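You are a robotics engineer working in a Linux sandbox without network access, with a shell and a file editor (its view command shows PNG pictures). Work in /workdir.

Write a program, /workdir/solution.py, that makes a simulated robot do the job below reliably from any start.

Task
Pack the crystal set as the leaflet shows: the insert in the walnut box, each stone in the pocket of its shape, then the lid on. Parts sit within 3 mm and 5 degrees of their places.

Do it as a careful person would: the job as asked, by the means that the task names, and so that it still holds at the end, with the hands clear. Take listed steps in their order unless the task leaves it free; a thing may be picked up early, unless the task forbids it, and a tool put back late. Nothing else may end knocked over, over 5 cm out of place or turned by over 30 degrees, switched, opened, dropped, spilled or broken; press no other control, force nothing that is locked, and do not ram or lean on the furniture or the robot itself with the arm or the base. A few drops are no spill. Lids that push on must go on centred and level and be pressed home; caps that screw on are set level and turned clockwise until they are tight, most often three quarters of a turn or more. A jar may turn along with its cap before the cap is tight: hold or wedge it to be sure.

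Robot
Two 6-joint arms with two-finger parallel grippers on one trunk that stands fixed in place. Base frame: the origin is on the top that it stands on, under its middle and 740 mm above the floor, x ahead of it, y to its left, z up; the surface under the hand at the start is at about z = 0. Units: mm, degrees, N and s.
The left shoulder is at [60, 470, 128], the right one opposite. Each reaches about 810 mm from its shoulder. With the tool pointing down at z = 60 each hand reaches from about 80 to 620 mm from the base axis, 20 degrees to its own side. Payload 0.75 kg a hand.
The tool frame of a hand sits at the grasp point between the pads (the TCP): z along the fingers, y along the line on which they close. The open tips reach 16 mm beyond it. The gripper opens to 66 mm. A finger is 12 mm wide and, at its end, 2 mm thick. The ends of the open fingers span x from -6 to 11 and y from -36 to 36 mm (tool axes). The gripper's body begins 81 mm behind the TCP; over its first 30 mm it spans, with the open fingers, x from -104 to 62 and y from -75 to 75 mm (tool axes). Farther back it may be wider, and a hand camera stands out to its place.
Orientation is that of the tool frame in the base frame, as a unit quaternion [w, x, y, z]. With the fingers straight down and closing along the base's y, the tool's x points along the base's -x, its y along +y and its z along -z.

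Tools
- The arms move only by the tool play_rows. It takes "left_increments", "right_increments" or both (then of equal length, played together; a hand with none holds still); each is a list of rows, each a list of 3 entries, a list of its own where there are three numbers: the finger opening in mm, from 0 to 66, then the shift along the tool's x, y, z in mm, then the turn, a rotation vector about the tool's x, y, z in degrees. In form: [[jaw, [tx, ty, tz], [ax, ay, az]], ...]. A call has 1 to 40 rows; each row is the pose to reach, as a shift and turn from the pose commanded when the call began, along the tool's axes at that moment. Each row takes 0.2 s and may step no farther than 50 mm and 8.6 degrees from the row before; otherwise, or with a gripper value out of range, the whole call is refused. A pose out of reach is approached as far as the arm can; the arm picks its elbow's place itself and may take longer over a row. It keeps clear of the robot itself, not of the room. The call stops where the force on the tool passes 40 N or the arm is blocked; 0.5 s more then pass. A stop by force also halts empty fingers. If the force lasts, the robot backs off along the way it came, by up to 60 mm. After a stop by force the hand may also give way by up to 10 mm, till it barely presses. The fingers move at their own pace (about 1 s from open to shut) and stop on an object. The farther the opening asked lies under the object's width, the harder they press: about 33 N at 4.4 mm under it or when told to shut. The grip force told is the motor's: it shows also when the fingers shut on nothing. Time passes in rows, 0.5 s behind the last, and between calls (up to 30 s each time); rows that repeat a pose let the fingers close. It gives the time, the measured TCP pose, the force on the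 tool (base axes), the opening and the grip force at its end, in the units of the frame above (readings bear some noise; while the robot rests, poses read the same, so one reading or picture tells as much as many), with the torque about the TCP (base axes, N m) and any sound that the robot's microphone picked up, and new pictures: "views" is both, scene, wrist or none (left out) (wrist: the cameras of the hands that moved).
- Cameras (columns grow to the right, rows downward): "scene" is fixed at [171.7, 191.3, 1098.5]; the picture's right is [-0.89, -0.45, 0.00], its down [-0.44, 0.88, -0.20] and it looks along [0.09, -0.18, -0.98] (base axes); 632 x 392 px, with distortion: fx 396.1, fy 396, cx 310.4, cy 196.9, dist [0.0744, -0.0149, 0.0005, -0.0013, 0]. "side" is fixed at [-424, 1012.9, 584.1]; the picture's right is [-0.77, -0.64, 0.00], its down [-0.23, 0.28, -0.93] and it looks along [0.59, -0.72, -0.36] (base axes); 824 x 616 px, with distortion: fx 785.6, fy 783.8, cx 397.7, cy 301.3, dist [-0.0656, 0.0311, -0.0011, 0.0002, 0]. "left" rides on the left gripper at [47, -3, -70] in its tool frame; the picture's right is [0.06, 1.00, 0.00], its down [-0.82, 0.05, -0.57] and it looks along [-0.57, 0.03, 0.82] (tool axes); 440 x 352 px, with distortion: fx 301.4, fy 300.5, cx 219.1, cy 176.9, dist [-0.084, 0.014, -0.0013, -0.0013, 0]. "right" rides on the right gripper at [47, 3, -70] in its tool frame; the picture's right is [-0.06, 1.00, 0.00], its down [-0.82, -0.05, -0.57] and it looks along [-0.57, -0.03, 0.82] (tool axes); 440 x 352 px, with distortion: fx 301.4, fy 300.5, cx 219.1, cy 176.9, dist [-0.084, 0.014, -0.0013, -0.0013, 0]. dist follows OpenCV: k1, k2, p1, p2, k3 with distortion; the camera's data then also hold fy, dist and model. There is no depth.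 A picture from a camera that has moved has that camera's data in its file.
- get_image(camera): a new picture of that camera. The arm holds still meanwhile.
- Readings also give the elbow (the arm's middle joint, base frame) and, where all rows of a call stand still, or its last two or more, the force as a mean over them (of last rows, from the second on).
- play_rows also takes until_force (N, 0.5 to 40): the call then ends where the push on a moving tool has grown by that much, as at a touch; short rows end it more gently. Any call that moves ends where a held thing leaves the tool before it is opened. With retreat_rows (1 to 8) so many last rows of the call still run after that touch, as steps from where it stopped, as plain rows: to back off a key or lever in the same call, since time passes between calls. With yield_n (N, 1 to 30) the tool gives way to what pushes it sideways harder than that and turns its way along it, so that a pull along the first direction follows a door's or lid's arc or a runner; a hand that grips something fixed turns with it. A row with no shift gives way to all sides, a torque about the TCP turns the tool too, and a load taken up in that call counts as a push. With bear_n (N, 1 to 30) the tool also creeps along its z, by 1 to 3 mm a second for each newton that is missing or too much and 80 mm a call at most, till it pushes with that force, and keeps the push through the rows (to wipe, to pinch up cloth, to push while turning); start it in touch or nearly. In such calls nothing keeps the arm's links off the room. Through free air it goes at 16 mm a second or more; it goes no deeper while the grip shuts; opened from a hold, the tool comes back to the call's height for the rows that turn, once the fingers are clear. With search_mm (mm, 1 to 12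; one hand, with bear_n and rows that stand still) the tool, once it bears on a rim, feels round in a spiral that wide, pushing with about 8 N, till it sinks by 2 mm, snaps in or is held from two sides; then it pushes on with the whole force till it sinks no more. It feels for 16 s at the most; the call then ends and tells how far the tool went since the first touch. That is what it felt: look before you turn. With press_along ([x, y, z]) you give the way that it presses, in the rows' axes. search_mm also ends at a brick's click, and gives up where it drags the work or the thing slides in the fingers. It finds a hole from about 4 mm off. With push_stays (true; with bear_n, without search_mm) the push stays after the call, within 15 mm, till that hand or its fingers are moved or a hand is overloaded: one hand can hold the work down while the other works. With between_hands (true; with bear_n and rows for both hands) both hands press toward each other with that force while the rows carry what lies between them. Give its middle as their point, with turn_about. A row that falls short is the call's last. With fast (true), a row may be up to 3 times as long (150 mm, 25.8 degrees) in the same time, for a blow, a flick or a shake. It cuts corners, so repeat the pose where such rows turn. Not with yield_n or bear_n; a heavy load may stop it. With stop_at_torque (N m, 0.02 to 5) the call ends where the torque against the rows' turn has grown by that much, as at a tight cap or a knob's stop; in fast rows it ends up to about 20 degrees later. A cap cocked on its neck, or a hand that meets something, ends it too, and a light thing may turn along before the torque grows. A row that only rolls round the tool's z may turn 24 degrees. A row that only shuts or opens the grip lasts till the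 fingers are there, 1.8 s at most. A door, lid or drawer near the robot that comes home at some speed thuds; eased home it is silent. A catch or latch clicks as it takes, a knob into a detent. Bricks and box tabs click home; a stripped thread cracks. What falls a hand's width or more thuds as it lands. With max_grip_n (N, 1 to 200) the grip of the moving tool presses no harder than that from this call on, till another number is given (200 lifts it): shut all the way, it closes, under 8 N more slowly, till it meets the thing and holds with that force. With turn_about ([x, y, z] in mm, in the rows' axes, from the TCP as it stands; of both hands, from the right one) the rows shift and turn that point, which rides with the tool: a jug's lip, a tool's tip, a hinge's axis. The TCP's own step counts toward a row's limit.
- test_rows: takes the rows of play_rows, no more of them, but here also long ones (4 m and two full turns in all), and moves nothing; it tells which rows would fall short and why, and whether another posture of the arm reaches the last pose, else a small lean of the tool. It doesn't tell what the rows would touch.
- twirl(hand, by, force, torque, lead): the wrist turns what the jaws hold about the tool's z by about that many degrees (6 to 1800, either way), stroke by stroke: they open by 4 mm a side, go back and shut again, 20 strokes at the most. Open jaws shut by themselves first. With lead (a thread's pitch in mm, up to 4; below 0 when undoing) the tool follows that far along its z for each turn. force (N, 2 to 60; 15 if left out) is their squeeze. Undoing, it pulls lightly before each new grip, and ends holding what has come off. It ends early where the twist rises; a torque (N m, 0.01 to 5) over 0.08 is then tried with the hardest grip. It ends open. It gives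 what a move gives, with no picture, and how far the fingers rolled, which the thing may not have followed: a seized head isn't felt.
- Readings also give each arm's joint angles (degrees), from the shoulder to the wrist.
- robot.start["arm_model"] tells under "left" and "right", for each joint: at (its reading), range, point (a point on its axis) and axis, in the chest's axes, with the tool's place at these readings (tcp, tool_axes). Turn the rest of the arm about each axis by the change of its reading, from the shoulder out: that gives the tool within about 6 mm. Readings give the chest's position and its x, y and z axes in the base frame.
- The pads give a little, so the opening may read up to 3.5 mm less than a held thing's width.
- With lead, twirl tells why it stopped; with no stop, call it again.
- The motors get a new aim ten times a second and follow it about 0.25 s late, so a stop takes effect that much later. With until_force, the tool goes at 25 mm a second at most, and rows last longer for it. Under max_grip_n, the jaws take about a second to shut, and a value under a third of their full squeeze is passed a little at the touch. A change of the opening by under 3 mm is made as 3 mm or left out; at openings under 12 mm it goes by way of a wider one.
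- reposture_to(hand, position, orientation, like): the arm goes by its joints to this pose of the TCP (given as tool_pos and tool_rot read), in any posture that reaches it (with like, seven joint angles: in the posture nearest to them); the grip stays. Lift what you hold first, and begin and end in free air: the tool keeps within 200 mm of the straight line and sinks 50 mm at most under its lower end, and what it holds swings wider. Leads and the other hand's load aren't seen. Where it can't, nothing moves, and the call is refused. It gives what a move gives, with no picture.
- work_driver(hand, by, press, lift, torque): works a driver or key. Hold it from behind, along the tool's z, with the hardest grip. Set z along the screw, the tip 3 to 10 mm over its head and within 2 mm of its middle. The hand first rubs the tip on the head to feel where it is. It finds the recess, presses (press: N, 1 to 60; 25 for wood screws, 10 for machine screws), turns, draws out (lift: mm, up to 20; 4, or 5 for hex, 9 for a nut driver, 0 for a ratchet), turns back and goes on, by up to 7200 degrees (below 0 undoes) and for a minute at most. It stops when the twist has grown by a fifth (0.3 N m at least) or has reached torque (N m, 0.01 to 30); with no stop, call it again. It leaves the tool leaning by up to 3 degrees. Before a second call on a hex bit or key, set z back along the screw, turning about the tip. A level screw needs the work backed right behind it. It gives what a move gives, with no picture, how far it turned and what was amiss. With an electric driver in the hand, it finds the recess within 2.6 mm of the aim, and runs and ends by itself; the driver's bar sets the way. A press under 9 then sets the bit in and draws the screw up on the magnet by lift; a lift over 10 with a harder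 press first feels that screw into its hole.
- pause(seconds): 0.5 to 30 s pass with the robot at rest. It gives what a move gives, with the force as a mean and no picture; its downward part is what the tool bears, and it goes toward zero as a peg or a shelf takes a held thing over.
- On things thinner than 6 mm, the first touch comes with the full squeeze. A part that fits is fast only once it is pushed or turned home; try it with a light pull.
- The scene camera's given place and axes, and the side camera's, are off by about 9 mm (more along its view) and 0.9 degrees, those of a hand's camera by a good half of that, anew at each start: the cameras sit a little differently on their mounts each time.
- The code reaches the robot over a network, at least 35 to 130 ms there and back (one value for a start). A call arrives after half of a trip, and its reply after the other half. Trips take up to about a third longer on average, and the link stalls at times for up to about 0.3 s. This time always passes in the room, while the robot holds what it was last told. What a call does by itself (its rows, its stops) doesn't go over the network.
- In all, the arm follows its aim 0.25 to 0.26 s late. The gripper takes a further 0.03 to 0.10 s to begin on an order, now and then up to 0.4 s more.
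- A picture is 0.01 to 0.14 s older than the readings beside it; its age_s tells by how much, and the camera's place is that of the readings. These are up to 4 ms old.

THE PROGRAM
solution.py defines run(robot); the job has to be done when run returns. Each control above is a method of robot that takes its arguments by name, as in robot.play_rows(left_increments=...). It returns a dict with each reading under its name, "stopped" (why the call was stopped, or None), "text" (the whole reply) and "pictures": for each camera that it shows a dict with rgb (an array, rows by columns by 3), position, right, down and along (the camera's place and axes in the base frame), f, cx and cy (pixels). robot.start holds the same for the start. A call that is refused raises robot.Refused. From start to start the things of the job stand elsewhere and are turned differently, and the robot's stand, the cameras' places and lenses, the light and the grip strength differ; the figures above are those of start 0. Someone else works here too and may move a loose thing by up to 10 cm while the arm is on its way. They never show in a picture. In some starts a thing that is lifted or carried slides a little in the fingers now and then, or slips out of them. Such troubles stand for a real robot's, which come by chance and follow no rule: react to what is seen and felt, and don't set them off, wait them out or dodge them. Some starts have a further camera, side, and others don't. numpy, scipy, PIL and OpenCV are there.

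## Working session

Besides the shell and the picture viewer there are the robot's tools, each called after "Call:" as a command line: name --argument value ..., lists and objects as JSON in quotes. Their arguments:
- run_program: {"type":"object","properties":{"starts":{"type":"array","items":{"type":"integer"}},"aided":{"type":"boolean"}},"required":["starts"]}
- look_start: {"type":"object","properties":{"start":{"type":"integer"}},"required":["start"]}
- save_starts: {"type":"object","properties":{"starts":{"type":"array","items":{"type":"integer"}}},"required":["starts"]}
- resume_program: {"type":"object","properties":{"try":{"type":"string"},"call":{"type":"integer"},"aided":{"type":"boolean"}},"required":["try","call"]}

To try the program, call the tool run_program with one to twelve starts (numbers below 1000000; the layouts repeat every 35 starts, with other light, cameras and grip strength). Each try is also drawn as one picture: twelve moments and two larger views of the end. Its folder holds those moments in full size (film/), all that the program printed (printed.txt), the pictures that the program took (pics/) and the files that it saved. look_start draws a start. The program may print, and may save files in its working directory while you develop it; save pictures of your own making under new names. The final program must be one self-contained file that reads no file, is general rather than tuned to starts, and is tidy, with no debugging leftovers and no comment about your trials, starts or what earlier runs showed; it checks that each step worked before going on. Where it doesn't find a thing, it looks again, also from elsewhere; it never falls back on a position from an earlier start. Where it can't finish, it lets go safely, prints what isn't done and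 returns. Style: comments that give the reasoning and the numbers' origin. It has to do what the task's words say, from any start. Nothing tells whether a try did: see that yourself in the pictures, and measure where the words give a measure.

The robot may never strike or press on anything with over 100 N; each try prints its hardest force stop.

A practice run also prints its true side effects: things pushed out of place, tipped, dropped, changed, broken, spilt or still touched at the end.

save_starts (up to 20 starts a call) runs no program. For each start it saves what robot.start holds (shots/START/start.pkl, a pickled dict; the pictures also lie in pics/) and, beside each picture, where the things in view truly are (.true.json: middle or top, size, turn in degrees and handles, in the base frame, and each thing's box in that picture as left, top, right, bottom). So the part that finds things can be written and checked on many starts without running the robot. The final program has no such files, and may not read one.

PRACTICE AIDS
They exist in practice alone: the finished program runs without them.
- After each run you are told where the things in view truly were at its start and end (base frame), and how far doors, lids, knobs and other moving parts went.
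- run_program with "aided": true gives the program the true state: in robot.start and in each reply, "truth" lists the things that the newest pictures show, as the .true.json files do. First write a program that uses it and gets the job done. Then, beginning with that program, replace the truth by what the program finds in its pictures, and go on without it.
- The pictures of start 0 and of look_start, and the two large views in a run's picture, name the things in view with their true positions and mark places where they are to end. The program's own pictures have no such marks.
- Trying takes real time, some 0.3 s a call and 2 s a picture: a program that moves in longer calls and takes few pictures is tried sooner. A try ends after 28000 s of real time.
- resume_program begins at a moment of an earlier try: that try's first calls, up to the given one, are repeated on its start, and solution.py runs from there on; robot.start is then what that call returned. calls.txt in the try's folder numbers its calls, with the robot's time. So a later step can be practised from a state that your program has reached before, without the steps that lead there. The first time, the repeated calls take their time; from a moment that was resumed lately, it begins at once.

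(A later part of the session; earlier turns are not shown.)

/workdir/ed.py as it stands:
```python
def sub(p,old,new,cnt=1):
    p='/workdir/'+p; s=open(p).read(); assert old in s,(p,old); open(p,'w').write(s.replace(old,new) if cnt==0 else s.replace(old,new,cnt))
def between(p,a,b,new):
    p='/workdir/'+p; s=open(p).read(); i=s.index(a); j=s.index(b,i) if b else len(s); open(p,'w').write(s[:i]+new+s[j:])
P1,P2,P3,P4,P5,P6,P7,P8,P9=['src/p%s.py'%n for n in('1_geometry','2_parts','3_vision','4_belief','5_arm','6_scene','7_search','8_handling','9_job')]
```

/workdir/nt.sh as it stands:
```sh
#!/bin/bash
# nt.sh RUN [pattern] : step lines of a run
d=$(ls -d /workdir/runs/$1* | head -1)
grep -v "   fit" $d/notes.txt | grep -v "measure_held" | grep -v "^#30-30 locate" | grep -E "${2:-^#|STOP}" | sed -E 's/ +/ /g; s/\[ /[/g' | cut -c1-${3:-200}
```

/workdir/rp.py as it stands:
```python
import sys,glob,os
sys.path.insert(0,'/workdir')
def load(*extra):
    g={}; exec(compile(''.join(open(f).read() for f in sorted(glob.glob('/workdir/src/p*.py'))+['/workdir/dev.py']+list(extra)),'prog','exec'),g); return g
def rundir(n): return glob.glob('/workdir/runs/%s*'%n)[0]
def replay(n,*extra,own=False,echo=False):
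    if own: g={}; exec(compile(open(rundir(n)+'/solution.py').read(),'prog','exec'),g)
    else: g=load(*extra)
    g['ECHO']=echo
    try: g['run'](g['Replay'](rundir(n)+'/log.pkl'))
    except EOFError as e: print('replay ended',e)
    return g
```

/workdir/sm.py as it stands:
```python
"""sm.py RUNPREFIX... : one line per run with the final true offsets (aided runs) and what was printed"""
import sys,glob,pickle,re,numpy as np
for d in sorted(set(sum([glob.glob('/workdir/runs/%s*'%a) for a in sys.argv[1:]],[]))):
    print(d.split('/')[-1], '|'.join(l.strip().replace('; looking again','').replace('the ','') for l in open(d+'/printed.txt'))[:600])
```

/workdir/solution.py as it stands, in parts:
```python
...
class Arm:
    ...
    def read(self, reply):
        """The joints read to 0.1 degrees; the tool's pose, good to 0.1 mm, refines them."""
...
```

Call:
run_program --starts '[1,2,3,4,5,6]' --aided true

```text
start 1: the program crashed; ended at 85 s after 30 calls; force stops 0; side effects: none; picture: runs/014_start1/film.png
truly, at the start (base frame, mm): pocket insert middle [365.0, 211.0, 11.0], turned 4.0 degrees; jasper cube middle [299.0, -310.0, 15.0], turned -80.0 degrees; carnelian drop middle [246.0, -234.0, 15.0], turned -25.0 degrees; calcite star middle [175.0, -298.0, 15.0], turned -85.0 degrees; aventurine heart middle [369.0, -245.0, 15.0], turned -130.0 degrees; amazonite oval middle [181.0, -229.0, 15.0], turned -35.0 degrees; lapis diamond middle [236.0, -304.0, 15.0], turned -120.0 degrees; amethyst point middle [307.0, -240.0, 18.0], turned -75.0 degrees; walnut lid middle [354.0, 382.0, 17.0], turned -23.0 degrees; walnut box middle [274.0, 10.0, 10.0], turned -90.0 degrees; sorting tray middle [272.0, -272.0, 5.0], turned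 -95.0 degrees; leaflet middle [582.0, -68.0, 133.0], turned -86.0 degrees; barrel bead middle [258.0, -509.0, 22.0], turned -90.0 degrees
truly, at the end (base frame, mm): pocket insert middle [365.0, 211.0, 11.0], turned 4.0 degrees; jasper cube middle [299.0, -310.0, 15.0], turned -80.0 degrees; carnelian drop middle [246.0, -234.0, 15.0], turned -25.0 degrees; calcite star middle [175.0, -298.0, 15.0], turned -85.0 degrees; aventurine heart middle [369.0, -245.0, 15.0], turned -130.0 degrees; amazonite oval middle [181.0, -229.0, 15.0], turned -35.0 degrees; lapis diamond middle [236.0, -304.0, 15.0], turned -120.0 degrees; amethyst point middle [307.0, -240.0, 18.0], turned -75.0 degrees; walnut lid middle [354.0, 382.0, 17.0], turned -23.0 degrees; barrel bead middle [258.0, -509.0, 22.0], turned -90.0 degrees; round bead middle [258.0, -565.0, 19.0], turned -90.0 degrees; sorting tray middle [272.0, -272.0, 5.0], turned -95.0 degrees; wheel bead middle [314.0, -565.0, 15.0], turned -90.0 degrees; bead board middle [314.0, -565.0, 7.0], turned -90.0 degrees; faceted bead middle [370.0, -565.0, 18.0], turned -90.0 degrees; wheel bead middle [314.0, -621.0, 15.0], turned -90.0 degrees
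calls 31 pics 27 real 55 sim 85.2
Traceback (most recent call last):
  File "solution.py", line 1525, in run
    try: (globals().get('experiment') or _real_run)(r)
         ~~~~~~~~~~~~~~~~~~~~~~~~~~~~~~~~~~~~~~~~~~^^^
  File "solution.py", line 1468, in run
    job.prepare()
    ~~~~~~~~~~~^^
  File "solution.py", line 1049, in prepare
    self.locate(self.views, part)
    ~~~~~~~~~~~^^^^^^^^^^^^^^^^^^
  File "solution.py", line 1539, in g
    try: r=f(self,*a,**k)
           ~^^^^^^^^^^^^^
  File "solution.py", line 911, in locate
    if (self.locate_stone if part in self.stones else self.locate_long)(views, part, *area):
       ~~~~~~~~~~~~~~~~~~~~~~~~~~~~~~~~~~~~~~~~~~~~~~~~~~~~~~~~~~~~~~~~^^^^^^^^^^^^^^^^^^^^
  File "solution.py", line 944, in locate_stone
    if part.glimpse is None:
       ^^^^
NameError: name 'part' is not defined. Did you mean: 'Part'?

start 2: the program crashed; ended at 96 s after 32 calls; force stops 0; side effects: none; picture: runs/014_start2/film.png
truly, at the start (base frame, mm): pocket insert middle [393.0, 3.0, 11.0], turned -103.0 degrees; jasper cube middle [263.0, -333.0, 15.0], turned -91.0 degrees; carnelian drop middle [225.0, -249.0, 15.0], turned -36.0 degrees; calcite star middle [143.0, -299.0, 15.0], turned -96.0 degrees; aventurine heart middle [344.0, -283.0, 15.0], turned -141.0 degrees; amazonite oval middle [162.0, -232.0, 15.0], turned -46.0 degrees; lapis diamond middle [202.0, -316.0, 15.0], turned -131.0 degrees; amethyst point middle [284.0, -267.0, 18.0], turned -86.0 degrees; walnut lid middle [260.0, 339.0, 17.0], turned 6.0 degrees; walnut box middle [274.0, 10.0, 10.0], turned -90.0 degrees; sorting tray middle [244.0, -292.0, 5.0], turned -106.0 degrees; leaflet middle [621.0, -14.0, 133.0], turned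 -91.0 degrees; barrel bead middle [258.0, -509.0, 22.0], turned -90.0 degrees; faceted bead middle [370.0, -565.0, 18.0], turned -90.0 degrees; wheel bead middle [314.0, -565.0, 15.0], turned -90.0 degrees; bead board middle [314.0, -565.0, 7.0], turned -90.0 degrees
truly, at the end (base frame, mm): pocket insert middle [393.0, 3.0, 11.0], turned -103.0 degrees; jasper cube middle [263.0, -333.0, 15.0], turned -91.0 degrees; carnelian drop middle [225.0, -249.0, 15.0], turned -36.0 degrees; calcite star middle [143.0, -299.0, 15.0], turned -96.0 degrees; aventurine heart middle [344.0, -283.0, 15.0], turned -141.0 degrees; amazonite oval middle [162.0, -232.0, 15.0], turned -46.0 degrees; lapis diamond middle [202.0, -316.0, 15.0], turned -131.0 degrees; amethyst point middle [284.0, -267.0, 18.0], turned -86.0 degrees; walnut lid middle [260.0, 339.0, 17.0], turned 6.0 degrees; barrel bead middle [258.0, -509.0, 22.0], turned -90.0 degrees; sorting tray middle [244.0, -292.0, 5.0], turned -106.0 degrees; round bead middle [258.0, -565.0, 19.0], turned -90.0 degrees; wheel bead middle [314.0, -565.0, 15.0], turned -90.0 degrees; bead board middle [314.0, -565.0, 7.0], turned -90.0 degrees; faceted bead middle [370.0, -565.0, 18.0], turned -90.0 degrees; wheel bead middle [258.0, -621.0, 15.0], turned -90.0 degrees
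calls 33 pics 29 real 61 sim 95.8
Traceback (most recent call last):
  File "solution.py", line 1525, in run
    try: (globals().get('experiment') or _real_run)(r)
         ~~~~~~~~~~~~~~~~~~~~~~~~~~~~~~~~~~~~~~~~~~^^^
  File "solution.py", line 1468, in run
    job.prepare()
    ~~~~~~~~~~~^^
  File "solution.py", line 1049, in prepare
    self.locate(self.views, part)
    ~~~~~~~~~~~^^^^^^^^^^^^^^^^^^
  File "solution.py", line 1539, in g
    try: r=f(self,*a,**k)
           ~^^^^^^^^^^^^^
  File "solution.py", line 911, in locate
    if (self.locate_stone if part in self.stones else self.locate_long)(views, part, *area):
       ~~~~~~~~~~~~~~~~~~~~~~~~~~~~~~~~~~~~~~~~~~~~~~~~~~~~~~~~~~~~~~~~^^^^^^^^^^^^^^^^^^^^
  File "solution.py", line 944, in locate_stone
    if part.glimpse is None:
       ^^^^
NameError: name 'part' is not defined. Did you mean: 'Part'?

start 3: the program crashed; ended at 86 s after 30 calls; force stops 0; side effects: none; picture: runs/014_start3/film.png
truly, at the start (base frame, mm): pocket insert middle [327.0, 84.0, 11.0], turned -89.0 degrees; jasper cube middle [355.0, -275.0, 15.0], turned -71.0 degrees; carnelian drop middle [290.0, -208.0, 15.0], turned -16.0 degrees; calcite star middle [230.0, -283.0, 15.0], turned -76.0 degrees; aventurine heart middle [414.0, -200.0, 15.0], turned -121.0 degrees; amazonite oval middle [225.0, -213.0, 15.0], turned -26.0 degrees; lapis diamond middle [292.0, -279.0, 15.0], turned -111.0 degrees; amethyst point middle [352.0, -205.0, 18.0], turned -66.0 degrees; walnut lid middle [353.0, 429.0, 17.0], turned -60.0 degrees; sorting tray middle [322.0, -242.0, 5.0], turned -86.0 degrees; walnut box middle [224.0, 60.0, 10.0], turned -90.0 degrees; leaflet middle [578.0, 60.0, 133.0], turned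 -90.0 degrees; barrel bead middle [208.0, -459.0, 22.0], turned -90.0 degrees; faceted bead middle [320.0, -515.0, 18.0], turned -90.0 degrees; wheel bead middle [264.0, -515.0, 15.0], turned -90.0 degrees; bead board middle [264.0, -515.0, 7.0], turned -90.0 degrees
truly, at the end (base frame, mm): pocket insert middle [327.0, 84.0, 11.0], turned -89.0 degrees; jasper cube middle [355.0, -275.0, 15.0], turned -71.0 degrees; carnelian drop middle [290.0, -208.0, 15.0], turned -16.0 degrees; calcite star middle [230.0, -283.0, 15.0], turned -76.0 degrees; aventurine heart middle [414.0, -200.0, 15.0], turned -121.0 degrees; amazonite oval middle [225.0, -213.0, 15.0], turned -26.0 degrees; lapis diamond middle [292.0, -279.0, 15.0], turned -111.0 degrees; amethyst point middle [352.0, -205.0, 18.0], turned -66.0 degrees; walnut lid middle [353.0, 429.0, 17.0], turned -60.0 degrees; barrel bead middle [208.0, -459.0, 22.0], turned -90.0 degrees; round bead middle [208.0, -515.0, 19.0], turned -90.0 degrees; wheel bead middle [264.0, -515.0, 15.0], turned -90.0 degrees; faceted bead middle [320.0, -515.0, 18.0], turned -90.0 degrees; bead board middle [264.0, -515.0, 7.0], turned -90.0 degrees; wheel bead middle [264.0, -571.0, 15.0], turned -90.0 degrees; wheel bead middle [208.0, -571.0, 15.0], turned -90.0 degrees
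calls 31 pics 27 real 56 sim 85.7
Traceback (most recent call last):
  File "solution.py", line 1525, in run
    try: (globals().get('experiment') or _real_run)(r)
         ~~~~~~~~~~~~~~~~~~~~~~~~~~~~~~~~~~~~~~~~~~^^^
  File "solution.py", line 1468, in run
    job.prepare()
    ~~~~~~~~~~~^^
  File "solution.py", line 1049, in prepare
    self.locate(self.views, part)
    ~~~~~~~~~~~^^^^^^^^^^^^^^^^^^
  File "solution.py", line 1539, in g
    try: r=f(self,*a,**k)
           ~^^^^^^^^^^^^^
  File "solution.py", line 911, in locate
    if (self.locate_stone if part in self.stones else self.locate_long)(views, part, *area):
       ~~~~~~~~~~~~~~~~~~~~~~~~~~~~~~~~~~~~~~~~~~~~~~~~~~~~~~~~~~~~~~~~^^^^^^^^^^^^^^^^^^^^
  File "solution.py", line 944, in locate_stone
    if part.glimpse is None:
       ^^^^
NameError: name 'part' is not defined. Did you mean: 'Part'?

start 4: the program crashed; ended at 87 s after 30 calls; force stops 0; side effects: none; picture: runs/014_start4/film.png
truly, at the start (base frame, mm): pocket insert middle [270.0, 194.0, 11.0], turned -12.0 degrees; jasper cube middle [394.0, -341.0, 15.0], turned -61.0 degrees; carnelian drop middle [319.0, -287.0, 15.0], turned -6.0 degrees; calcite star middle [273.0, -371.0, 15.0], turned -66.0 degrees; aventurine heart middle [439.0, -257.0, 15.0], turned -111.0 degrees; amazonite oval middle [256.0, -303.0, 15.0], turned -16.0 degrees; lapis diamond middle [333.0, -356.0, 15.0], turned -101.0 degrees; amethyst point middle [379.0, -272.0, 18.0], turned -56.0 degrees; walnut lid middle [437.0, 331.0, 17.0], turned 167.0 degrees; sorting tray middle [356.0, -314.0, 5.0], turned -76.0 degrees; walnut box middle [274.0, -40.0, 10.0], turned -90.0 degrees; leaflet middle [628.0, -40.0, 133.0], turned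 -90.0 degrees; barrel bead middle [258.0, -559.0, 22.0], turned -90.0 degrees; faceted bead middle [370.0, -615.0, 18.0], turned -90.0 degrees; wheel bead middle [314.0, -615.0, 15.0], turned -90.0 degrees
truly, at the end (base frame, mm): pocket insert middle [270.0, 194.0, 11.0], turned -12.0 degrees; jasper cube middle [394.0, -341.0, 15.0], turned -61.0 degrees; carnelian drop middle [319.0, -287.0, 15.0], turned -6.0 degrees; calcite star middle [273.0, -371.0, 15.0], turned -66.0 degrees; aventurine heart middle [439.0, -257.0, 15.0], turned -111.0 degrees; amazonite oval middle [256.0, -303.0, 15.0], turned -16.0 degrees; lapis diamond middle [333.0, -356.0, 15.0], turned -101.0 degrees; amethyst point middle [379.0, -272.0, 18.0], turned -56.0 degrees; walnut lid middle [437.0, 331.0, 17.0], turned 167.0 degrees; barrel bead middle [258.0, -559.0, 22.0], turned -90.0 degrees; sorting tray middle [356.0, -314.0, 5.0], turned -76.0 degrees; round bead middle [258.0, -615.0, 19.0], turned -90.0 degrees; wheel bead middle [314.0, -615.0, 15.0], turned -90.0 degrees; bead board middle [314.0, -615.0, 7.0], turned -90.0 degrees; faceted bead middle [370.0, -615.0, 18.0], turned -90.0 degrees; wheel bead middle [314.0, -671.0, 15.0], turned -90.0 degrees
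calls 31 pics 27 real 56 sim 86.7
Traceback (most recent call last):
  File "solution.py", line 1525, in run
    try: (globals().get('experiment') or _real_run)(r)
         ~~~~~~~~~~~~~~~~~~~~~~~~~~~~~~~~~~~~~~~~~~^^^
  File "solution.py", line 1468, in run
    job.prepare()
    ~~~~~~~~~~~^^
  File "solution.py", line 1049, in prepare
    self.locate(self.views, part)
    ~~~~~~~~~~~^^^^^^^^^^^^^^^^^^
  File "solution.py", line 1539, in g
    try: r=f(self,*a,**k)
           ~^^^^^^^^^^^^^
  File "solution.py", line 911, in locate
    if (self.locate_stone if part in self.stones else self.locate_long)(views, part, *area):
       ~~~~~~~~~~~~~~~~~~~~~~~~~~~~~~~~~~~~~~~~~~~~~~~~~~~~~~~~~~~~~~~~^^^^^^^^^^^^^^^^^^^^
  File "solution.py", line 944, in locate_stone
    if part.glimpse is None:
       ^^^^
NameError: name 'part' is not defined. Did you mean: 'Part'?

start 5: the program crashed; ended at 85 s after 30 calls; force stops 0; side effects: none; picture: runs/014_start5/film.png
truly, at the start (base frame, mm): pocket insert middle [327.0, 298.0, 11.0], turned 3.0 degrees; jasper cube middle [309.0, -260.0, 15.0], turned -76.0 degrees; carnelian drop middle [251.0, -188.0, 15.0], turned -21.0 degrees; calcite star middle [184.0, -257.0, 15.0], turned -81.0 degrees; aventurine heart middle [375.0, -191.0, 15.0], turned -126.0 degrees; amazonite oval middle [185.0, -187.0, 15.0], turned -31.0 degrees; lapis diamond middle [246.0, -259.0, 15.0], turned -116.0 degrees; amethyst point middle [312.0, -190.0, 18.0], turned -71.0 degrees; walnut lid middle [419.0, 432.0, 17.0], turned -23.0 degrees; leaflet middle [558.0, -10.0, 133.0], turned -98.0 degrees; sorting tray middle [279.0, -225.0, 5.0], turned -91.0 degrees; walnut box middle [224.0, 60.0, 10.0], turned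 -90.0 degrees; barrel bead middle [208.0, -459.0, 22.0], turned -90.0 degrees
truly, at the end (base frame, mm): pocket insert middle [327.0, 298.0, 11.0], turned 3.0 degrees; jasper cube middle [309.0, -260.0, 15.0], turned -76.0 degrees; carnelian drop middle [251.0, -188.0, 15.0], turned -21.0 degrees; calcite star middle [184.0, -257.0, 15.0], turned -81.0 degrees; aventurine heart middle [375.0, -191.0, 15.0], turned -126.0 degrees; amazonite oval middle [185.0, -187.0, 15.0], turned -31.0 degrees; lapis diamond middle [246.0, -259.0, 15.0], turned -116.0 degrees; amethyst point middle [312.0, -190.0, 18.0], turned -71.0 degrees; walnut lid middle [419.0, 432.0, 17.0], turned -23.0 degrees; wheel bead middle [264.0, -515.0, 15.0], turned -90.0 degrees; bead board middle [264.0, -515.0, 7.0], turned -90.0 degrees; faceted bead middle [320.0, -515.0, 18.0], turned -90.0 degrees; wheel bead middle [208.0, -571.0, 15.0], turned -90.0 degrees; wheel bead middle [264.0, -571.0, 15.0], turned -90.0 degrees; faceted bead middle [320.0, -571.0, 18.0], turned -90.0 degrees; sorting tray middle [279.0, -225.0, 5.0], turned -91.0 degrees
calls 31 pics 27 real 56 sim 85.0
Traceback (most recent call last):
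  File "solution.py", line 1525, in run
    try: (globals().get('experiment') or _real_run)(r)
         ~~~~~~~~~~~~~~~~~~~~~~~~~~~~~~~~~~~~~~~~~~^^^
  File "solution.py", line 1468, in run
    job.prepare()
    ~~~~~~~~~~~^^
  File "solution.py", line 1049, in prepare
    self.locate(self.views, part)
    ~~~~~~~~~~~^^^^^^^^^^^^^^^^^^
  File "solution.py", line 1539, in g
    try: r=f(self,*a,**k)
           ~^^^^^^^^^^^^^
  File "solution.py", line 911, in locate
    if (self.locate_stone if part in self.stones else self.locate_long)(views, part, *area):
       ~~~~~~~~~~~~~~~~~~~~~~~~~~~~~~~~~~~~~~~~~~~~~~~~~~~~~~~~~~~~~~~~^^^^^^^^^^^^^^^^^^^^
  File "solution.py", line 944, in locate_stone
    if part.glimpse is None:
       ^^^^
NameError: name 'part' is not defined. Did you mean: 'Part'?

start 6: the program crashed; ended at 87 s after 30 calls; force stops 0; side effects: none; picture: runs/014_start6/film.png
truly, at the start (base frame, mm): pocket insert middle [458.0, 164.0, 11.0], turned -85.0 degrees; jasper cube middle [358.0, -268.0, 15.0], turned -85.0 degrees; carnelian drop middle [311.0, -188.0, 15.0], turned -30.0 degrees; calcite star middle [235.0, -246.0, 15.0], turned -90.0 degrees; aventurine heart middle [433.0, -210.0, 15.0], turned -135.0 degrees; amazonite oval middle [247.0, -177.0, 15.0], turned -40.0 degrees; lapis diamond middle [296.0, -257.0, 15.0], turned -125.0 degrees; amethyst point middle [372.0, -199.0, 18.0], turned -80.0 degrees; walnut lid middle [363.0, 267.0, 17.0], turned -89.0 degrees; walnut box middle [274.0, 60.0, 10.0], turned -90.0 degrees; sorting tray middle [334.0, -228.0, 5.0], turned -100.0 degrees; leaflet middle [622.0, 88.0, 133.0], turned -92.0 degrees; barrel bead middle [258.0, -459.0, 22.0], turned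 -90.0 degrees; bead board middle [314.0, -515.0, 7.0], turned -90.0 degrees
truly, at the end (base frame, mm): pocket insert middle [458.0, 164.0, 11.0], turned -85.0 degrees; jasper cube middle [358.0, -268.0, 15.0], turned -85.0 degrees; carnelian drop middle [311.0, -188.0, 15.0], turned -30.0 degrees; calcite star middle [235.0, -246.0, 15.0], turned -90.0 degrees; aventurine heart middle [433.0, -210.0, 15.0], turned -135.0 degrees; amazonite oval middle [247.0, -177.0, 15.0], turned -40.0 degrees; lapis diamond middle [296.0, -257.0, 15.0], turned -125.0 degrees; amethyst point middle [372.0, -199.0, 18.0], turned -80.0 degrees; walnut lid middle [363.0, 267.0, 17.0], turned -89.0 degrees; barrel bead middle [258.0, -459.0, 22.0], turned -90.0 degrees; round bead middle [258.0, -515.0, 19.0], turned -90.0 degrees; wheel bead middle [314.0, -515.0, 15.0], turned -90.0 degrees; bead board middle [314.0, -515.0, 7.0], turned -90.0 degrees; faceted bead middle [370.0, -515.0, 18.0], turned -90.0 degrees; wheel bead middle [258.0, -571.0, 15.0], turned -90.0 degrees; wheel bead middle [314.0, -571.0, 15.0], turned -90.0 degrees
calls 31 pics 27 real 55 sim 86.5
Traceback (most recent call last):
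  File "solution.py", line 1525, in run
    try: (globals().get('experiment') or _real_run)(r)
         ~~~~~~~~~~~~~~~~~~~~~~~~~~~~~~~~~~~~~~~~~~^^^
  File "solution.py", line 1468, in run
    job.prepare()
    ~~~~~~~~~~~^^
  File "solution.py", line 1049, in prepare
    self.locate(self.views, part)
    ~~~~~~~~~~~^^^^^^^^^^^^^^^^^^
  File "solution.py", line 1539, in g
    try: r=f(self,*a,**k)
           ~^^^^^^^^^^^^^
  File "solution.py", line 911, in locate
    if (self.locate_stone if part in self.stones else self.locate_long)(views, part, *area):
       ~~~~~~~~~~~~~~~~~~~~~~~~~~~~~~~~~~~~~~~~~~~~~~~~~~~~~~~~~~~~~~~~^^^^^^^^^^^^^^^^^^^^
  File "solution.py", line 944, in locate_stone
    if part.glimpse is None:
       ^^^^
NameError: name 'part' is not defined. Did you mean: 'Part'?
```

```bash
cd /workdir && rm -rf runs/014_start*/pics runs/014_start*/film && python - <<'E'
from ed import *
sub(P6,'''            if part.glimpse is None:
                part.glimpse = spot[:3, 3]
''','''            if stone.glimpse is None:
                stone.glimpse = spot[:3, 3]
''')
E
cat > chk.py <<'E'
"""static check of solution.py: undefined globals, unknown attributes, unused names"""
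import dis,builtins,types,re,ast,sys
src=open('/workdir/solution.py').read(); code=compile(src,'s','exec'); g={}; exec(code,g); bad=0
def walk(c):
    yield c
    for k in c.co_consts:
        if isinstance(k,types.CodeType): yield from walk(k)
for c in walk(code):
    for i in dis.get_instructions(c):
        if i.opname=='LOAD_GLOBAL' and i.argval not in g and not hasattr(builtins,i.argval): print('UNDEFINED',i.argval,c.co_name); bad=1
tree=ast.parse(src); stored={n.attr for n in ast.walk(tree) if isinstance(n,ast.Attribute) and isinstance(n.ctx,ast.Store)}
defs={n.name for n in ast.walk(tree) if isinstance(n,(ast.FunctionDef,ast.ClassDef))}|{n.id for n in ast.walk(tree) if isinstance(n,ast.Name) and isinstance(n.ctx,ast.Store)}
for n in ast.walk(tree):
    if isinstance(n,ast.Attribute) and isinstance(n.ctx,ast.Load) and isinstance(n.value,ast.Name) and n.value.id in('self','arm','part','stone','job','view','other','match') and n.attr not in stored|defs: print('ATTR?',n.value.id,n.attr,n.lineno); bad=1
if 'u' in sys.argv:
    for name in sorted(defs|stored):
        if len(re.findall(r'\b%s\b'%name,src))<2: print('unused',name)
print('check', 'FAILED' if bad else 'ok', len(src.splitlines()),'lines')
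E
cat > mk.sh <<'E'
#!/bin/bash
# usage: mk.sh a.py b.py ... -> solution.py
cat "$@" > /workdir/solution.py; python /workdir/chk.py
E
./mk.sh src/p*.py dev.py; for s in 1 2 3 4 5 6; do python -c "
from rp import *
g=replay('014_start$s'); print([n.split()[2] for n in g['NOTE'] if ' locate ' in n and 'False' in n])" 2>&1 | tail -2 | tr '\n' ' '; echo; done
```

```text
check ok 1554 lines
replay ended  [] 
replay ended  [] 
replay ended  [] 
replay ended  [] 
replay ended  ['lid'] 
replay ended  [] 
```

Call:
run_program --starts '[1,2,3,4,5,6]' --aided true

```text
start 1: the program ran to its end; ended at 1175 s after 551 calls; force stops 2, the hardest at 49 N; side effects: none; picture: runs/015_start1/film.png
truly, at the start (base frame, mm): pocket insert middle [365.0, 211.0, 11.0], turned 4.0 degrees; jasper cube middle [299.0, -310.0, 15.0], turned -80.0 degrees; carnelian drop middle [246.0, -234.0, 15.0], turned -25.0 degrees; calcite star middle [175.0, -298.0, 15.0], turned -85.0 degrees; aventurine heart middle [369.0, -245.0, 15.0], turned -130.0 degrees; amazonite oval middle [181.0, -229.0, 15.0], turned -35.0 degrees; lapis diamond middle [236.0, -304.0, 15.0], turned -120.0 degrees; amethyst point middle [307.0, -240.0, 18.0], turned -75.0 degrees; walnut lid middle [354.0, 382.0, 17.0], turned -23.0 degrees; walnut box middle [274.0, 10.0, 10.0], turned -90.0 degrees; sorting tray middle [272.0, -272.0, 5.0], turned -95.0 degrees; leaflet middle [582.0, -68.0, 133.0], turned -86.0 degrees; barrel bead middle [258.0, -509.0, 22.0], turned -90.0 degrees
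truly, at the end (base frame, mm): pocket insert middle [275.0, 8.0, 17.0], turned -90.0 degrees; jasper cube middle [275.0, 127.0, 30.0], turned 0.0 degrees; carnelian drop middle [277.0, 88.0, 30.0], turned -90.0 degrees; calcite star middle [276.0, 48.0, 30.0], turned -89.0 degrees; aventurine heart middle [275.0, 8.0, 30.0], turned -90.0 degrees; amazonite oval middle [275.0, -32.0, 30.0], turned -90.0 degrees; lapis diamond middle [274.0, -73.0, 30.0], turned -90.0 degrees; amethyst point middle [273.0, -112.0, 33.0], turned -30.0 degrees; walnut lid middle [275.0, 9.0, 37.0], turned -91.0 degrees; barrel bead middle [258.0, -509.0, 22.0], turned -90.0 degrees; sorting tray middle [272.0, -272.0, 5.0], turned -95.0 degrees; round bead middle [258.0, -565.0, 19.0], turned -90.0 degrees; wheel bead middle [314.0, -565.0, 15.0], turned -90.0 degrees; bead board middle [314.0, -565.0, 7.0], turned -90.0 degrees; faceted bead middle [370.0, -565.0, 18.0], turned -90.0 degrees; wheel bead middle [314.0, -621.0, 15.0], turned -90.0 degrees
the drop is not where it was; looking again
the amethyst is not seen to sit in its place; looking again
the lid is not where it was; looking again
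the lid is not seen to sit in its place; looking again
Stopped: the lid is nowhere to be seen. Not packed: lid.
calls 552 pics 243 real 736 sim 1175.2

start 2: the program ran to its end; ended at 642 s after 374 calls; force stops 1, the hardest at 44 N; side effects: none; picture: runs/015_start2/film.png
truly, at the start (base frame, mm): pocket insert middle [393.0, 3.0, 11.0], turned -103.0 degrees; jasper cube middle [263.0, -333.0, 15.0], turned -91.0 degrees; carnelian drop middle [225.0, -249.0, 15.0], turned -36.0 degrees; calcite star middle [143.0, -299.0, 15.0], turned -96.0 degrees; aventurine heart middle [344.0, -283.0, 15.0], turned -141.0 degrees; amazonite oval middle [162.0, -232.0, 15.0], turned -46.0 degrees; lapis diamond middle [202.0, -316.0, 15.0], turned -131.0 degrees; amethyst point middle [284.0, -267.0, 18.0], turned -86.0 degrees; walnut lid middle [260.0, 339.0, 17.0], turned 6.0 degrees; walnut box middle [274.0, 10.0, 10.0], turned -90.0 degrees; sorting tray middle [244.0, -292.0, 5.0], turned -106.0 degrees; leaflet middle [621.0, -14.0, 133.0], turned -91.0 degrees; barrel bead middle [258.0, -509.0, 22.0], turned -90.0 degrees; faceted bead middle [370.0, -565.0, 18.0], turned -90.0 degrees; wheel bead middle [314.0, -565.0, 15.0], turned -90.0 degrees; bead board middle [314.0, -565.0, 7.0], turned -90.0 degrees
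truly, at the end (base frame, mm): pocket insert middle [276.0, 8.0, 18.0], turned -90.0 degrees; jasper cube middle [276.0, 128.0, 30.0], turned 0.0 degrees; carnelian drop middle [277.0, 87.0, 30.0], turned -90.0 degrees; calcite star middle [277.0, 48.0, 30.0], turned -90.0 degrees; aventurine heart middle [275.0, 7.0, 30.0], turned -91.0 degrees; amazonite oval middle [276.0, -33.0, 30.0], turned -89.0 degrees; lapis diamond middle [277.0, -72.0, 30.0], turned -90.0 degrees; amethyst point middle [276.0, -113.0, 34.0], turned -90.0 degrees; walnut lid middle [277.0, 7.0, 37.0], turned -90.0 degrees; barrel bead middle [258.0, -509.0, 22.0], turned -90.0 degrees; sorting tray middle [244.0, -292.0, 5.0], turned -106.0 degrees; round bead middle [258.0, -565.0, 19.0], turned -90.0 degrees; wheel bead middle [314.0, -565.0, 15.0], turned -90.0 degrees; bead board middle [314.0, -565.0, 7.0], turned -90.0 degrees; faceted bead middle [370.0, -565.0, 18.0], turned -90.0 degrees; wheel bead middle [258.0, -621.0, 15.0], turned -90.0 degrees
The set is packed.
calls 375 pics 136 real 467 sim 641.7

start 3: the program ran to its end; ended at 607 s after 371 calls; force stops 0; side effects: none; picture: runs/015_start3/film.png
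truly, at the start (base frame, mm): pocket insert middle [327.0, 84.0, 11.0], turned -89.0 degrees; jasper cube middle [355.0, -275.0, 15.0], turned -71.0 degrees; carnelian drop middle [290.0, -208.0, 15.0], turned -16.0 degrees; calcite star middle [230.0, -283.0, 15.0], turned -76.0 degrees; aventurine heart middle [414.0, -200.0, 15.0], turned -121.0 degrees; amazonite oval middle [225.0, -213.0, 15.0], turned -26.0 degrees; lapis diamond middle [292.0, -279.0, 15.0], turned -111.0 degrees; amethyst point middle [352.0, -205.0, 18.0], turned -66.0 degrees; walnut lid middle [353.0, 429.0, 17.0], turned -60.0 degrees; sorting tray middle [322.0, -242.0, 5.0], turned -86.0 degrees; walnut box middle [224.0, 60.0, 10.0], turned -90.0 degrees; leaflet middle [578.0, 60.0, 133.0], turned -90.0 degrees; barrel bead middle [208.0, -459.0, 22.0], turned -90.0 degrees; faceted bead middle [320.0, -515.0, 18.0], turned -90.0 degrees; wheel bead middle [264.0, -515.0, 15.0], turned -90.0 degrees; bead board middle [264.0, -515.0, 7.0], turned -90.0 degrees
truly, at the end (base frame, mm): pocket insert middle [224.0, 61.0, 17.0], turned -91.0 degrees; jasper cube middle [225.0, 180.0, 29.0], turned -1.0 degrees; carnelian drop middle [226.0, 141.0, 29.0], turned -90.0 degrees; calcite star middle [225.0, 101.0, 29.0], turned -90.0 degrees; aventurine heart middle [224.0, 61.0, 29.0], turned -91.0 degrees; amazonite oval middle [225.0, 21.0, 29.0], turned -91.0 degrees; lapis diamond middle [223.0, -19.0, 29.0], turned -90.0 degrees; amethyst point middle [222.0, -59.0, 33.0], turned -30.0 degrees; walnut lid middle [224.0, 61.0, 37.0], turned -90.0 degrees; barrel bead middle [208.0, -459.0, 22.0], turned -90.0 degrees; round bead middle [208.0, -515.0, 19.0], turned -90.0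 degrees; wheel bead middle [264.0, -515.0, 15.0], turned -90.0 degrees; faceted bead middle [320.0, -515.0, 18.0], turned -90.0 degrees; bead board middle [264.0, -515.0, 7.0], turned -90.0 degrees; wheel bead middle [264.0, -571.0, 15.0], turned -90.0 degrees; wheel bead middle [208.0, -571.0, 15.0], turned -90.0 degrees
the oval is not where it was; looking again
the amethyst is not seen to sit in its place; looking again
The set is packed.
calls 372 pics 140 real 430 sim 607.3

start 4: the program ran to its end; ended at 540 s after 327 calls; force stops 2, the hardest at 44 N; side effects: none; picture: runs/015_start4/film.png
truly, at the start (base frame, mm): pocket insert middle [270.0, 194.0, 11.0], turned -12.0 degrees; jasper cube middle [394.0, -341.0, 15.0], turned -61.0 degrees; carnelian drop middle [319.0, -287.0, 15.0], turned -6.0 degrees; calcite star middle [273.0, -371.0, 15.0], turned -66.0 degrees; aventurine heart middle [439.0, -257.0, 15.0], turned -111.0 degrees; amazonite oval middle [256.0, -303.0, 15.0], turned -16.0 degrees; lapis diamond middle [333.0, -356.0, 15.0], turned -101.0 degrees; amethyst point middle [379.0, -272.0, 18.0], turned -56.0 degrees; walnut lid middle [437.0, 331.0, 17.0], turned 167.0 degrees; sorting tray middle [356.0, -314.0, 5.0], turned -76.0 degrees; walnut box middle [274.0, -40.0, 10.0], turned -90.0 degrees; leaflet middle [628.0, -40.0, 133.0], turned -90.0 degrees; barrel bead middle [258.0, -559.0, 22.0], turned -90.0 degrees; faceted bead middle [370.0, -615.0, 18.0], turned -90.0 degrees; wheel bead middle [314.0, -615.0, 15.0], turned -90.0 degrees
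truly, at the end (base frame, mm): pocket insert middle [276.0, -39.0, 17.0], turned -90.0 degrees; jasper cube middle [277.0, 80.0, 29.0], turned 0.0 degrees; carnelian drop middle [278.0, 41.0, 29.0], turned -90.0 degrees; calcite star middle [277.0, 1.0, 29.0], turned -30.0 degrees; aventurine heart middle [276.0, -39.0, 29.0], turned -90.0 degrees; amazonite oval middle [276.0, -80.0, 29.0], turned -89.0 degrees; lapis diamond middle [277.0, -119.0, 29.0], turned -90.0 degrees; amethyst point middle [277.0, -160.0, 33.0], turned -30.0 degrees; walnut lid middle [277.0, -40.0, 37.0], turned -90.0 degrees; barrel bead middle [258.0, -559.0, 22.0], turned -90.0 degrees; sorting tray middle [356.0, -314.0, 5.0], turned -76.0 degrees; round bead middle [258.0, -615.0, 19.0], turned -90.0 degrees; wheel bead middle [314.0, -615.0, 15.0], turned -90.0 degrees; bead board middle [314.0, -615.0, 7.0], turned -90.0 degrees; faceted bead middle [370.0, -615.0, 18.0], turned -90.0 degrees; wheel bead middle [258.0, -671.0, 15.0], turned -90.0 degrees
the hand does not get to the lid; looking again
The set is packed.
calls 328 pics 122 real 409 sim 539.9

start 5: the program ran to its end; ended at 557 s after 311 calls; force stops 0; side effects: none; picture: runs/015_start5/film.png
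truly, at the start (base frame, mm): pocket insert middle [327.0, 298.0, 11.0], turned 3.0 degrees; jasper cube middle [309.0, -260.0, 15.0], turned -76.0 degrees; carnelian drop middle [251.0, -188.0, 15.0], turned -21.0 degrees; calcite star middle [184.0, -257.0, 15.0], turned -81.0 degrees; aventurine heart middle [375.0, -191.0, 15.0], turned -126.0 degrees; amazonite oval middle [185.0, -187.0, 15.0], turned -31.0 degrees; lapis diamond middle [246.0, -259.0, 15.0], turned -116.0 degrees; amethyst point middle [312.0, -190.0, 18.0], turned -71.0 degrees; walnut lid middle [419.0, 432.0, 17.0], turned -23.0 degrees; leaflet middle [558.0, -10.0, 133.0], turned -98.0 degrees; sorting tray middle [279.0, -225.0, 5.0], turned -91.0 degrees; walnut box middle [224.0, 60.0, 10.0], turned -90.0 degrees; barrel bead middle [208.0, -459.0, 22.0], turned -90.0 degrees
truly, at the end (base frame, mm): pocket insert middle [226.0, 59.0, 17.0], turned -90.0 degrees; jasper cube middle [225.0, 179.0, 29.0], turned 2.0 degrees; carnelian drop middle [226.0, 139.0, 29.0], turned -90.0 degrees; calcite star middle [225.0, 98.0, 29.0], turned -90.0 degrees; aventurine heart middle [225.0, 58.0, 29.0], turned -89.0 degrees; amazonite oval middle [225.0, 19.0, 29.0], turned -90.0 degrees; lapis diamond middle [227.0, -22.0, 29.0], turned -90.0 degrees; amethyst point middle [227.0, -61.0, 33.0], turned -30.0 degrees; walnut lid middle [225.0, 59.0, 37.0], turned -89.0 degrees; barrel bead middle [208.0, -459.0, 22.0], turned -90.0 degrees; round bead middle [208.0, -515.0, 19.0], turned -90.0 degrees; wheel bead middle [264.0, -515.0, 15.0], turned -90.0 degrees; bead board middle [264.0, -515.0, 7.0], turned -90.0 degrees; faceted bead middle [320.0, -515.0, 18.0], turned -90.0 degrees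; wheel bead middle [264.0, -571.0, 15.0], turned -90.0 degrees; wheel bead middle [208.0, -571.0, 15.0], turned -90.0 degrees
the cube is not where it was; looking again
The set is packed.
calls 312 pics 131 real 397 sim 556.5

start 6: the program ran to its end; ended at 662 s after 382 calls; force stops 0; side effects: none; picture: runs/015_start6/film.png
truly, at the start (base frame, mm): pocket insert middle [458.0, 164.0, 11.0], turned -85.0 degrees; jasper cube middle [358.0, -268.0, 15.0], turned -85.0 degrees; carnelian drop middle [311.0, -188.0, 15.0], turned -30.0 degrees; calcite star middle [235.0, -246.0, 15.0], turned -90.0 degrees; aventurine heart middle [433.0, -210.0, 15.0], turned -135.0 degrees; amazonite oval middle [247.0, -177.0, 15.0], turned -40.0 degrees; lapis diamond middle [296.0, -257.0, 15.0], turned -125.0 degrees; amethyst point middle [372.0, -199.0, 18.0], turned -80.0 degrees; walnut lid middle [363.0, 267.0, 17.0], turned -89.0 degrees; walnut box middle [274.0, 60.0, 10.0], turned -90.0 degrees; sorting tray middle [334.0, -228.0, 5.0], turned -100.0 degrees; leaflet middle [622.0, 88.0, 133.0], turned -92.0 degrees; barrel bead middle [258.0, -459.0, 22.0], turned -90.0 degrees; bead board middle [314.0, -515.0, 7.0], turned -90.0 degrees
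truly, at the end (base frame, mm): pocket insert middle [275.0, 61.0, 17.0], turned -90.0 degrees; jasper cube middle [276.0, 182.0, 29.0], turned 0.0 degrees; carnelian drop middle [277.0, 141.0, 29.0], turned -90.0 degrees; calcite star middle [276.0, 101.0, 29.0], turned -31.0 degrees; aventurine heart middle [274.0, 61.0, 29.0], turned -91.0 degrees; amazonite oval middle [275.0, 21.0, 29.0], turned -88.0 degrees; lapis diamond middle [274.0, -18.0, 29.0], turned -90.0 degrees; amethyst point middle [274.0, -58.0, 33.0], turned -31.0 degrees; walnut lid middle [274.0, 62.0, 37.0], turned -90.0 degrees; barrel bead middle [258.0, -459.0, 22.0], turned -90.0 degrees; round bead middle [258.0, -515.0, 19.0], turned -90.0 degrees; wheel bead middle [314.0, -515.0, 15.0], turned -90.0 degrees; bead board middle [314.0, -515.0, 7.0], turned -90.0 degrees; faceted bead middle [370.0, -515.0, 18.0], turned -90.0 degrees; wheel bead middle [258.0, -571.0, 15.0], turned -90.0 degrees; wheel bead middle [314.0, -571.0, 15.0], turned -90.0 degrees
the lid is not where it was; looking again
The set is packed.
calls 383 pics 145 real 458 sim 661.7
```

```bash
cd /workdir; rm -rf src_old2; cp -r src src_old2
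for s in 1 2 3 4 5 6; do echo "== $s"; ./nt.sh 015_start$s "STOP|!!|(measure|press|lower) (lid|insert)|measure amethyst" | sed "s/'true', //" | cut -c1-150; done
```

```text
== 1
#41-52 lower insert [1.3 -2.56 4.99 -0.08 -0.06 -0.38] [-3.9 8.3 14.1] ([275.0, 8.0, 22.0], -90.0, 1, [8.0, 36.0])
#55-57 measure insert [0.88 2.14 5.69 0.3 -0.82 -0.21] ([275.0, 9.0, 22.0], -90.0, 1, [8.0, 36.0])
 STOP 76 stopped in row 1 (left hand): the force on the tool passed its limit at 44 N (the readings are from after the stop); the commanded pose is no
#57-78 press insert 100.0 ([276.0, 8.0, 18.0], -90.0, 0, [6.0, 30.0])
#78-79 measure insert [1.17 2.68 1.77 0.03 0.67 -0.09] ([276.0, 8.0, 18.0], -90.0, 0, [6.0, 30.0])
#79-93 press insert -20.0 ([276.0, 8.0, 17.0], -90.0, 0, [6.0, 28.0])
#93-95 measure insert [1.03 2.11 0.82 -0.16 0.36 -0.21] ([276.0, 8.0, 17.0], -90.0, 0, [6.0, 28.0])
#147-150 take !! Mishap('the drop is not where it was')
#308-310 measure amethyst [-1.89 0.2 1.12 0.46 3.82 0.04] ([276.0, -113.0, 33.0], -30.0, 0, [19.0, 47.0])
#322-323 measure amethyst [-0.54 -0.49 0.72 0.17 2.62 0.11] ([277.0, -112.0, 33.0], -30.0, 0, [19.0, 47.0])
#331-332 measure amethyst [-0.13 4.21 -0.19 -0.48 2.64 -0.8 ] ([272.0, -112.0, 33.0], -31.0, 0, [19.0, 47.0])
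#332-334 measure amethyst [0.79 2.2 -2.06 1.11 0.84 0.05] ([272.0, -112.0, 33.0], -31.0, 0, [19.0, 47.0])
 STOP 338 stopped in row 4 (left hand): the force on the tool passed its limit at 49 N (the readings are from after the stop); the commanded pose is n
#334-338 take !! Mishap('the lid is not where it was')
#350-356 lower lid [-0.32 0.08 0.08 -0.16 -0.12 -0.2 ] [0.2 -1. 7.5] ([274.0, 9.0, 37.0], -91.0, 0, [20.0, 54.0])
#359-365 measure lid [-1.25 -2.17 2.09 -3.28 0.01 -0.4 ] ([274.0, 9.0, 37.0], -91.0, 0, [20.0, 54.0])
#365-383 press lid 20.0 ([274.0, 9.0, 37.0], -91.0, 0, [20.0, 54.0])
#383-388 measure lid [-1.22 -2.14 2.51 -3.71 0.04 -0.27] ([274.0, 9.0, 37.0], -91.0, 0, [20.0, 54.0])
#388-404 press lid -20.0 ([275.0, 9.0, 37.0], -91.0, 0, [20.0, 54.0])
#404-412 measure lid None ([275.0, 9.0, 37.0], -91.0, 0, [20.0, 54.0])
#412-420 measure lid None ([275.0, 9.0, 37.0], -91.0, 0, [20.0, 54.0])
== 2
#45-57 lower insert [1.37 -2.07 6.22 0.34 0.29 -0.02] [-3.7 9.7 16.4] ([275.0, 8.0, 23.0], -90.0, 1, [9.0, 38.0])
#60-63 measure insert [1.72 1.25 6.7 0.09 -1.13 -0.09] ([276.0, 8.0, 23.0], -90.0, 1, [9.0, 38.0])
 STOP 80 stopped in row 1 (left hand): the force on the tool passed its limit at 44 N (the readings are from after the stop); the commanded pose is no
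#63-82 press insert 100.0 ([276.0, 8.0, 19.0], -90.0, 1, [6.0, 31.0])
#82-83 measure insert [1.17 1.29 2.33 0.12 1.04 -0.15] ([276.0, 8.0, 19.0], -90.0, 1, [6.0, 31.0])
#83-95 press insert -100.0 ([276.0, 8.0, 18.0], -90.0, 0, [6.0, 29.0])
#95-96 measure insert [0.72 1.21 1.32 -0.07 0.14 -0.12] ([276.0, 8.0, 18.0], -90.0, 0, [6.0, 29.0])
#302-304 measure amethyst [-0.79 -0.55 0.25 -0.05 3.35 0.09] ([276.0, -110.0, 34.0], -90.0, 0, [20.0, 48.0])
#316-325 lower lid [0.54 -0.39 -0.47 0.14 0.32 0.18] [-1.2 0. 9.2] ([277.0, 11.0, 37.0], -90.0, 0, [20.0, 54.0])
#328-333 measure lid [0.57 0.25 -0.22 -0.32 0.6 0.15] ([276.0, 11.0, 37.0], -90.0, 0, [20.0, 54.0])
#333-349 press lid -20.0 ([277.0, 8.0, 37.0], -90.0, 0, [20.0, 54.0])
#349-353 measure lid [2.04 0.58 0.01 -0.25 0.52 0.08] ([277.0, 8.0, 37.0], -90.0, 0, [20.0, 54.0])
#353-368 press lid -20.0 ([277.0, 7.0, 37.0], -90.0, 0, [20.0, 54.0])
#368-372 measure lid [1.69 0.36 0.09 -0.41 0.43 0.07] ([277.0, 7.0, 37.0], -90.0, 0, [20.0, 54.0])
== 3
#46-57 lower insert [1.67 -2.31 4.23 -0.45 -0.54 0.01] [-1.6 4.6 16.1] ([225.0, 58.0, 21.0], -90.0, 1, [8.0, 34.0])
#60-62 measure insert [2.21 1.36 4.5 0.57 -0.7 -0.07] ([225.0, 58.0, 21.0], -90.0, 1, [8.0, 34.0])
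#62-76 press insert 20.0 ([225.0, 58.0, 17.0], -90.0, 0, [6.0, 28.0])
#76-78 measure insert [1.59 0.64 0.36 0.07 0.09 0.04] ([225.0, 58.0, 17.0], -90.0, 0, [6.0, 28.0])
#223-225 take !! Mishap('the oval is not where it was')
#288-290 measure amethyst [-0.46 -0.79 0.71 -0.49 3.09 0.2 ] ([227.0, -62.0, 33.0], -30.0, 0, [19.0, 47.0])
#307-308 measure amethyst [-0.01 -0.71 0.6 0.67 3.08 0.01] ([227.0, -59.0, 33.0], -30.0, 0, [19.0, 47.0])
#316-317 measure amethyst [-1.35 3.77 3.5 1.1 5.56 -0.68] ([222.0, -59.0, 33.0], -31.0, 0, [19.0, 47.0])
#317-319 measure amethyst [-0.22 2.83 1.95 0.53 2.88 -0.56] ([222.0, -59.0, 33.0], -31.0, 0, [19.0, 47.0])
#333-334 measure amethyst [-0.51 0.68 1.15 1.42 3.53 -0.04] ([223.0, -59.0, 33.0], -31.0, 0, [19.0, 47.0])
#343-344 measure amethyst [-0.43 1.18 1.3 1.58 3.55 -0.01] ([222.0, -59.0, 33.0], -31.0, 0, [19.0, 47.0])
#355-362 lower lid [0.18 -0.45 0.61 -0.08 -0.2 0.08] [0.6 1.1 8.4] ([223.0, 61.0, 37.0], -90.0, 1, [20.0, 55.0])
#365-370 measure lid [-0.69 -0.06 0.04 -0.78 0.04 0.18] ([224.0, 61.0, 37.0], -90.0, 0, [20.0, 54.0])
== 4
#40-53 lower insert [0.83 -1.11 4.16 -0.89 -0.27 0.01] [0.6 -3.4 12.1] ([275.0, -41.0, 21.0], -90.0, 1, [7.0, 35.0])
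#56-58 measure insert [1.04 0.46 4.36 0.08 -1.07 0.03] ([274.0, -41.0, 21.0], -90.0, 1, [7.0, 35.0])
 STOP 73 stopped in row 1 (left hand): the force on the tool passed its limit at 44 N (the readings are from after the stop); the commanded pose is no
#58-75 press insert 100.0 ([275.0, -42.0, 17.0], -90.0, 0, [6.0, 28.0])
#75-77 measure insert [2.47 1.37 0.27 0.32 0.13 -0.02] ([275.0, -42.0, 17.0], -90.0, 0, [6.0, 28.0])
#270-272 measure amethyst [-0.8 -0.6 0.62 -1.08 3.14 0.05] ([276.0, -159.0, 33.0], -30.0, 0, [19.0, 47.0])
#284-285 measure amethyst [0.3 -0.37 0.65 -1.59 3.14 -0.25] ([277.0, -158.0, 33.0], -30.0, 0, [19.0, 47.0])
#293-294 measure amethyst [-0.12 -1.07 0.89 -1.19 2.76 -0.28] ([277.0, -159.0, 33.0], -30.0, 0, [19.0, 47.0])
 STOP 298 stopped in row 5 (left hand): the force on the tool passed its limit at 44 N (the readings are from after the stop); the commanded pose is n
#294-298 take !! Mishap('the hand does not get to the lid')
#311-320 lower lid [0.39 -2.82 -1.07 -0.87 -0.13 0.01] [-0.1 -0.6 12.6] ([276.0, -41.0, 40.0], -90.0, 1, [20.0, 61.0])
#323-326 measure lid [1.45 0.53 -0.18 -0.39 -0.1 0.02] ([277.0, -40.0, 37.0], -90.0, 0, [20.0, 54.0])
== 5
#39-54 lower insert [0.96 -3.23 0.97 -0.9 -0.51 0.08] [-0.7 4.6 20.5] ([225.0, 59.0, 17.0], -90.0, 0, [6.0, 28.0])
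#57-59 measure insert [1.21 0.74 0.51 0.2 -0.01 -0.01] ([225.0, 59.0, 17.0], -90.0, 0, [6.0, 28.0])
#59-61 take !! Mishap('the cube is not where it was')
#279-281 measure amethyst [-0.52 -1.16 0.11 -0.67 3.31 -0.09] ([227.0, -62.0, 33.0], -30.0, 0, [19.0, 47.0])
#294-302 lower lid [0.12 -0.37 0.81 -0.2 -0.42 0.32] [0.7 -0.2 9.4] ([225.0, 59.0, 37.0], -89.0, 1, [20.0, 55.0])
#305-309 measure lid [-0.51 0.15 0.41 -0.02 -0.01 0.32] ([225.0, 59.0, 37.0], -89.0, 0, [20.0, 54.0])
== 6
#40-56 lower insert [0.7 -3.29 5.89 -0.57 -0.18 -0.25] [-5.8 6.7 16.6] ([276.0, 58.0, 25.0], -90.0, 1, [13.0, 37.0])
#59-61 measure insert [2.4 1.54 8.43 0.84 -0.16 -0.12] ([275.0, 58.0, 25.0], -90.0, 1, [13.0, 37.0])
#61-79 press insert 20.0 ([276.0, 58.0, 17.0], -90.0, 0, [6.0, 28.0])
#79-80 measure insert [1.72 0.66 0.5 0.39 0.04 -0. ] ([276.0, 58.0, 17.0], -90.0, 0, [6.0, 28.0])
#325-327 measure amethyst [-0.11 0.06 0.81 -0.03 3.27 -0.13] ([276.0, -59.0, 33.0], -30.0, 0, [19.0, 47.0])
#336-337 measure amethyst [-1.38 3.71 3.37 -0.17 5.48 -0.72] ([272.0, -59.0, 33.0], -31.0, 0, [19.0, 47.0])
#352-353 measure amethyst [0.37 0.07 0.52 -0.14 2.77 -0.33] ([274.0, -58.0, 33.0], -31.0, 0, [19.0, 47.0])
#353-355 take !! Mishap('the lid is not where it was')
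#366-373 lower lid [-0.91 0.16 -0.33 0.06 -0.19 0.03] [0.2 0.5 12.8] ([274.0, 62.0, 37.0], -90.0, 0, [20.0, 54.0])
#376-381 measure lid [-0.12 -0.64 -0.62 0.21 -0.13 -0.04] ([274.0, 62.0, 37.0], -90.0, 0, [20.0, 54.0])
```

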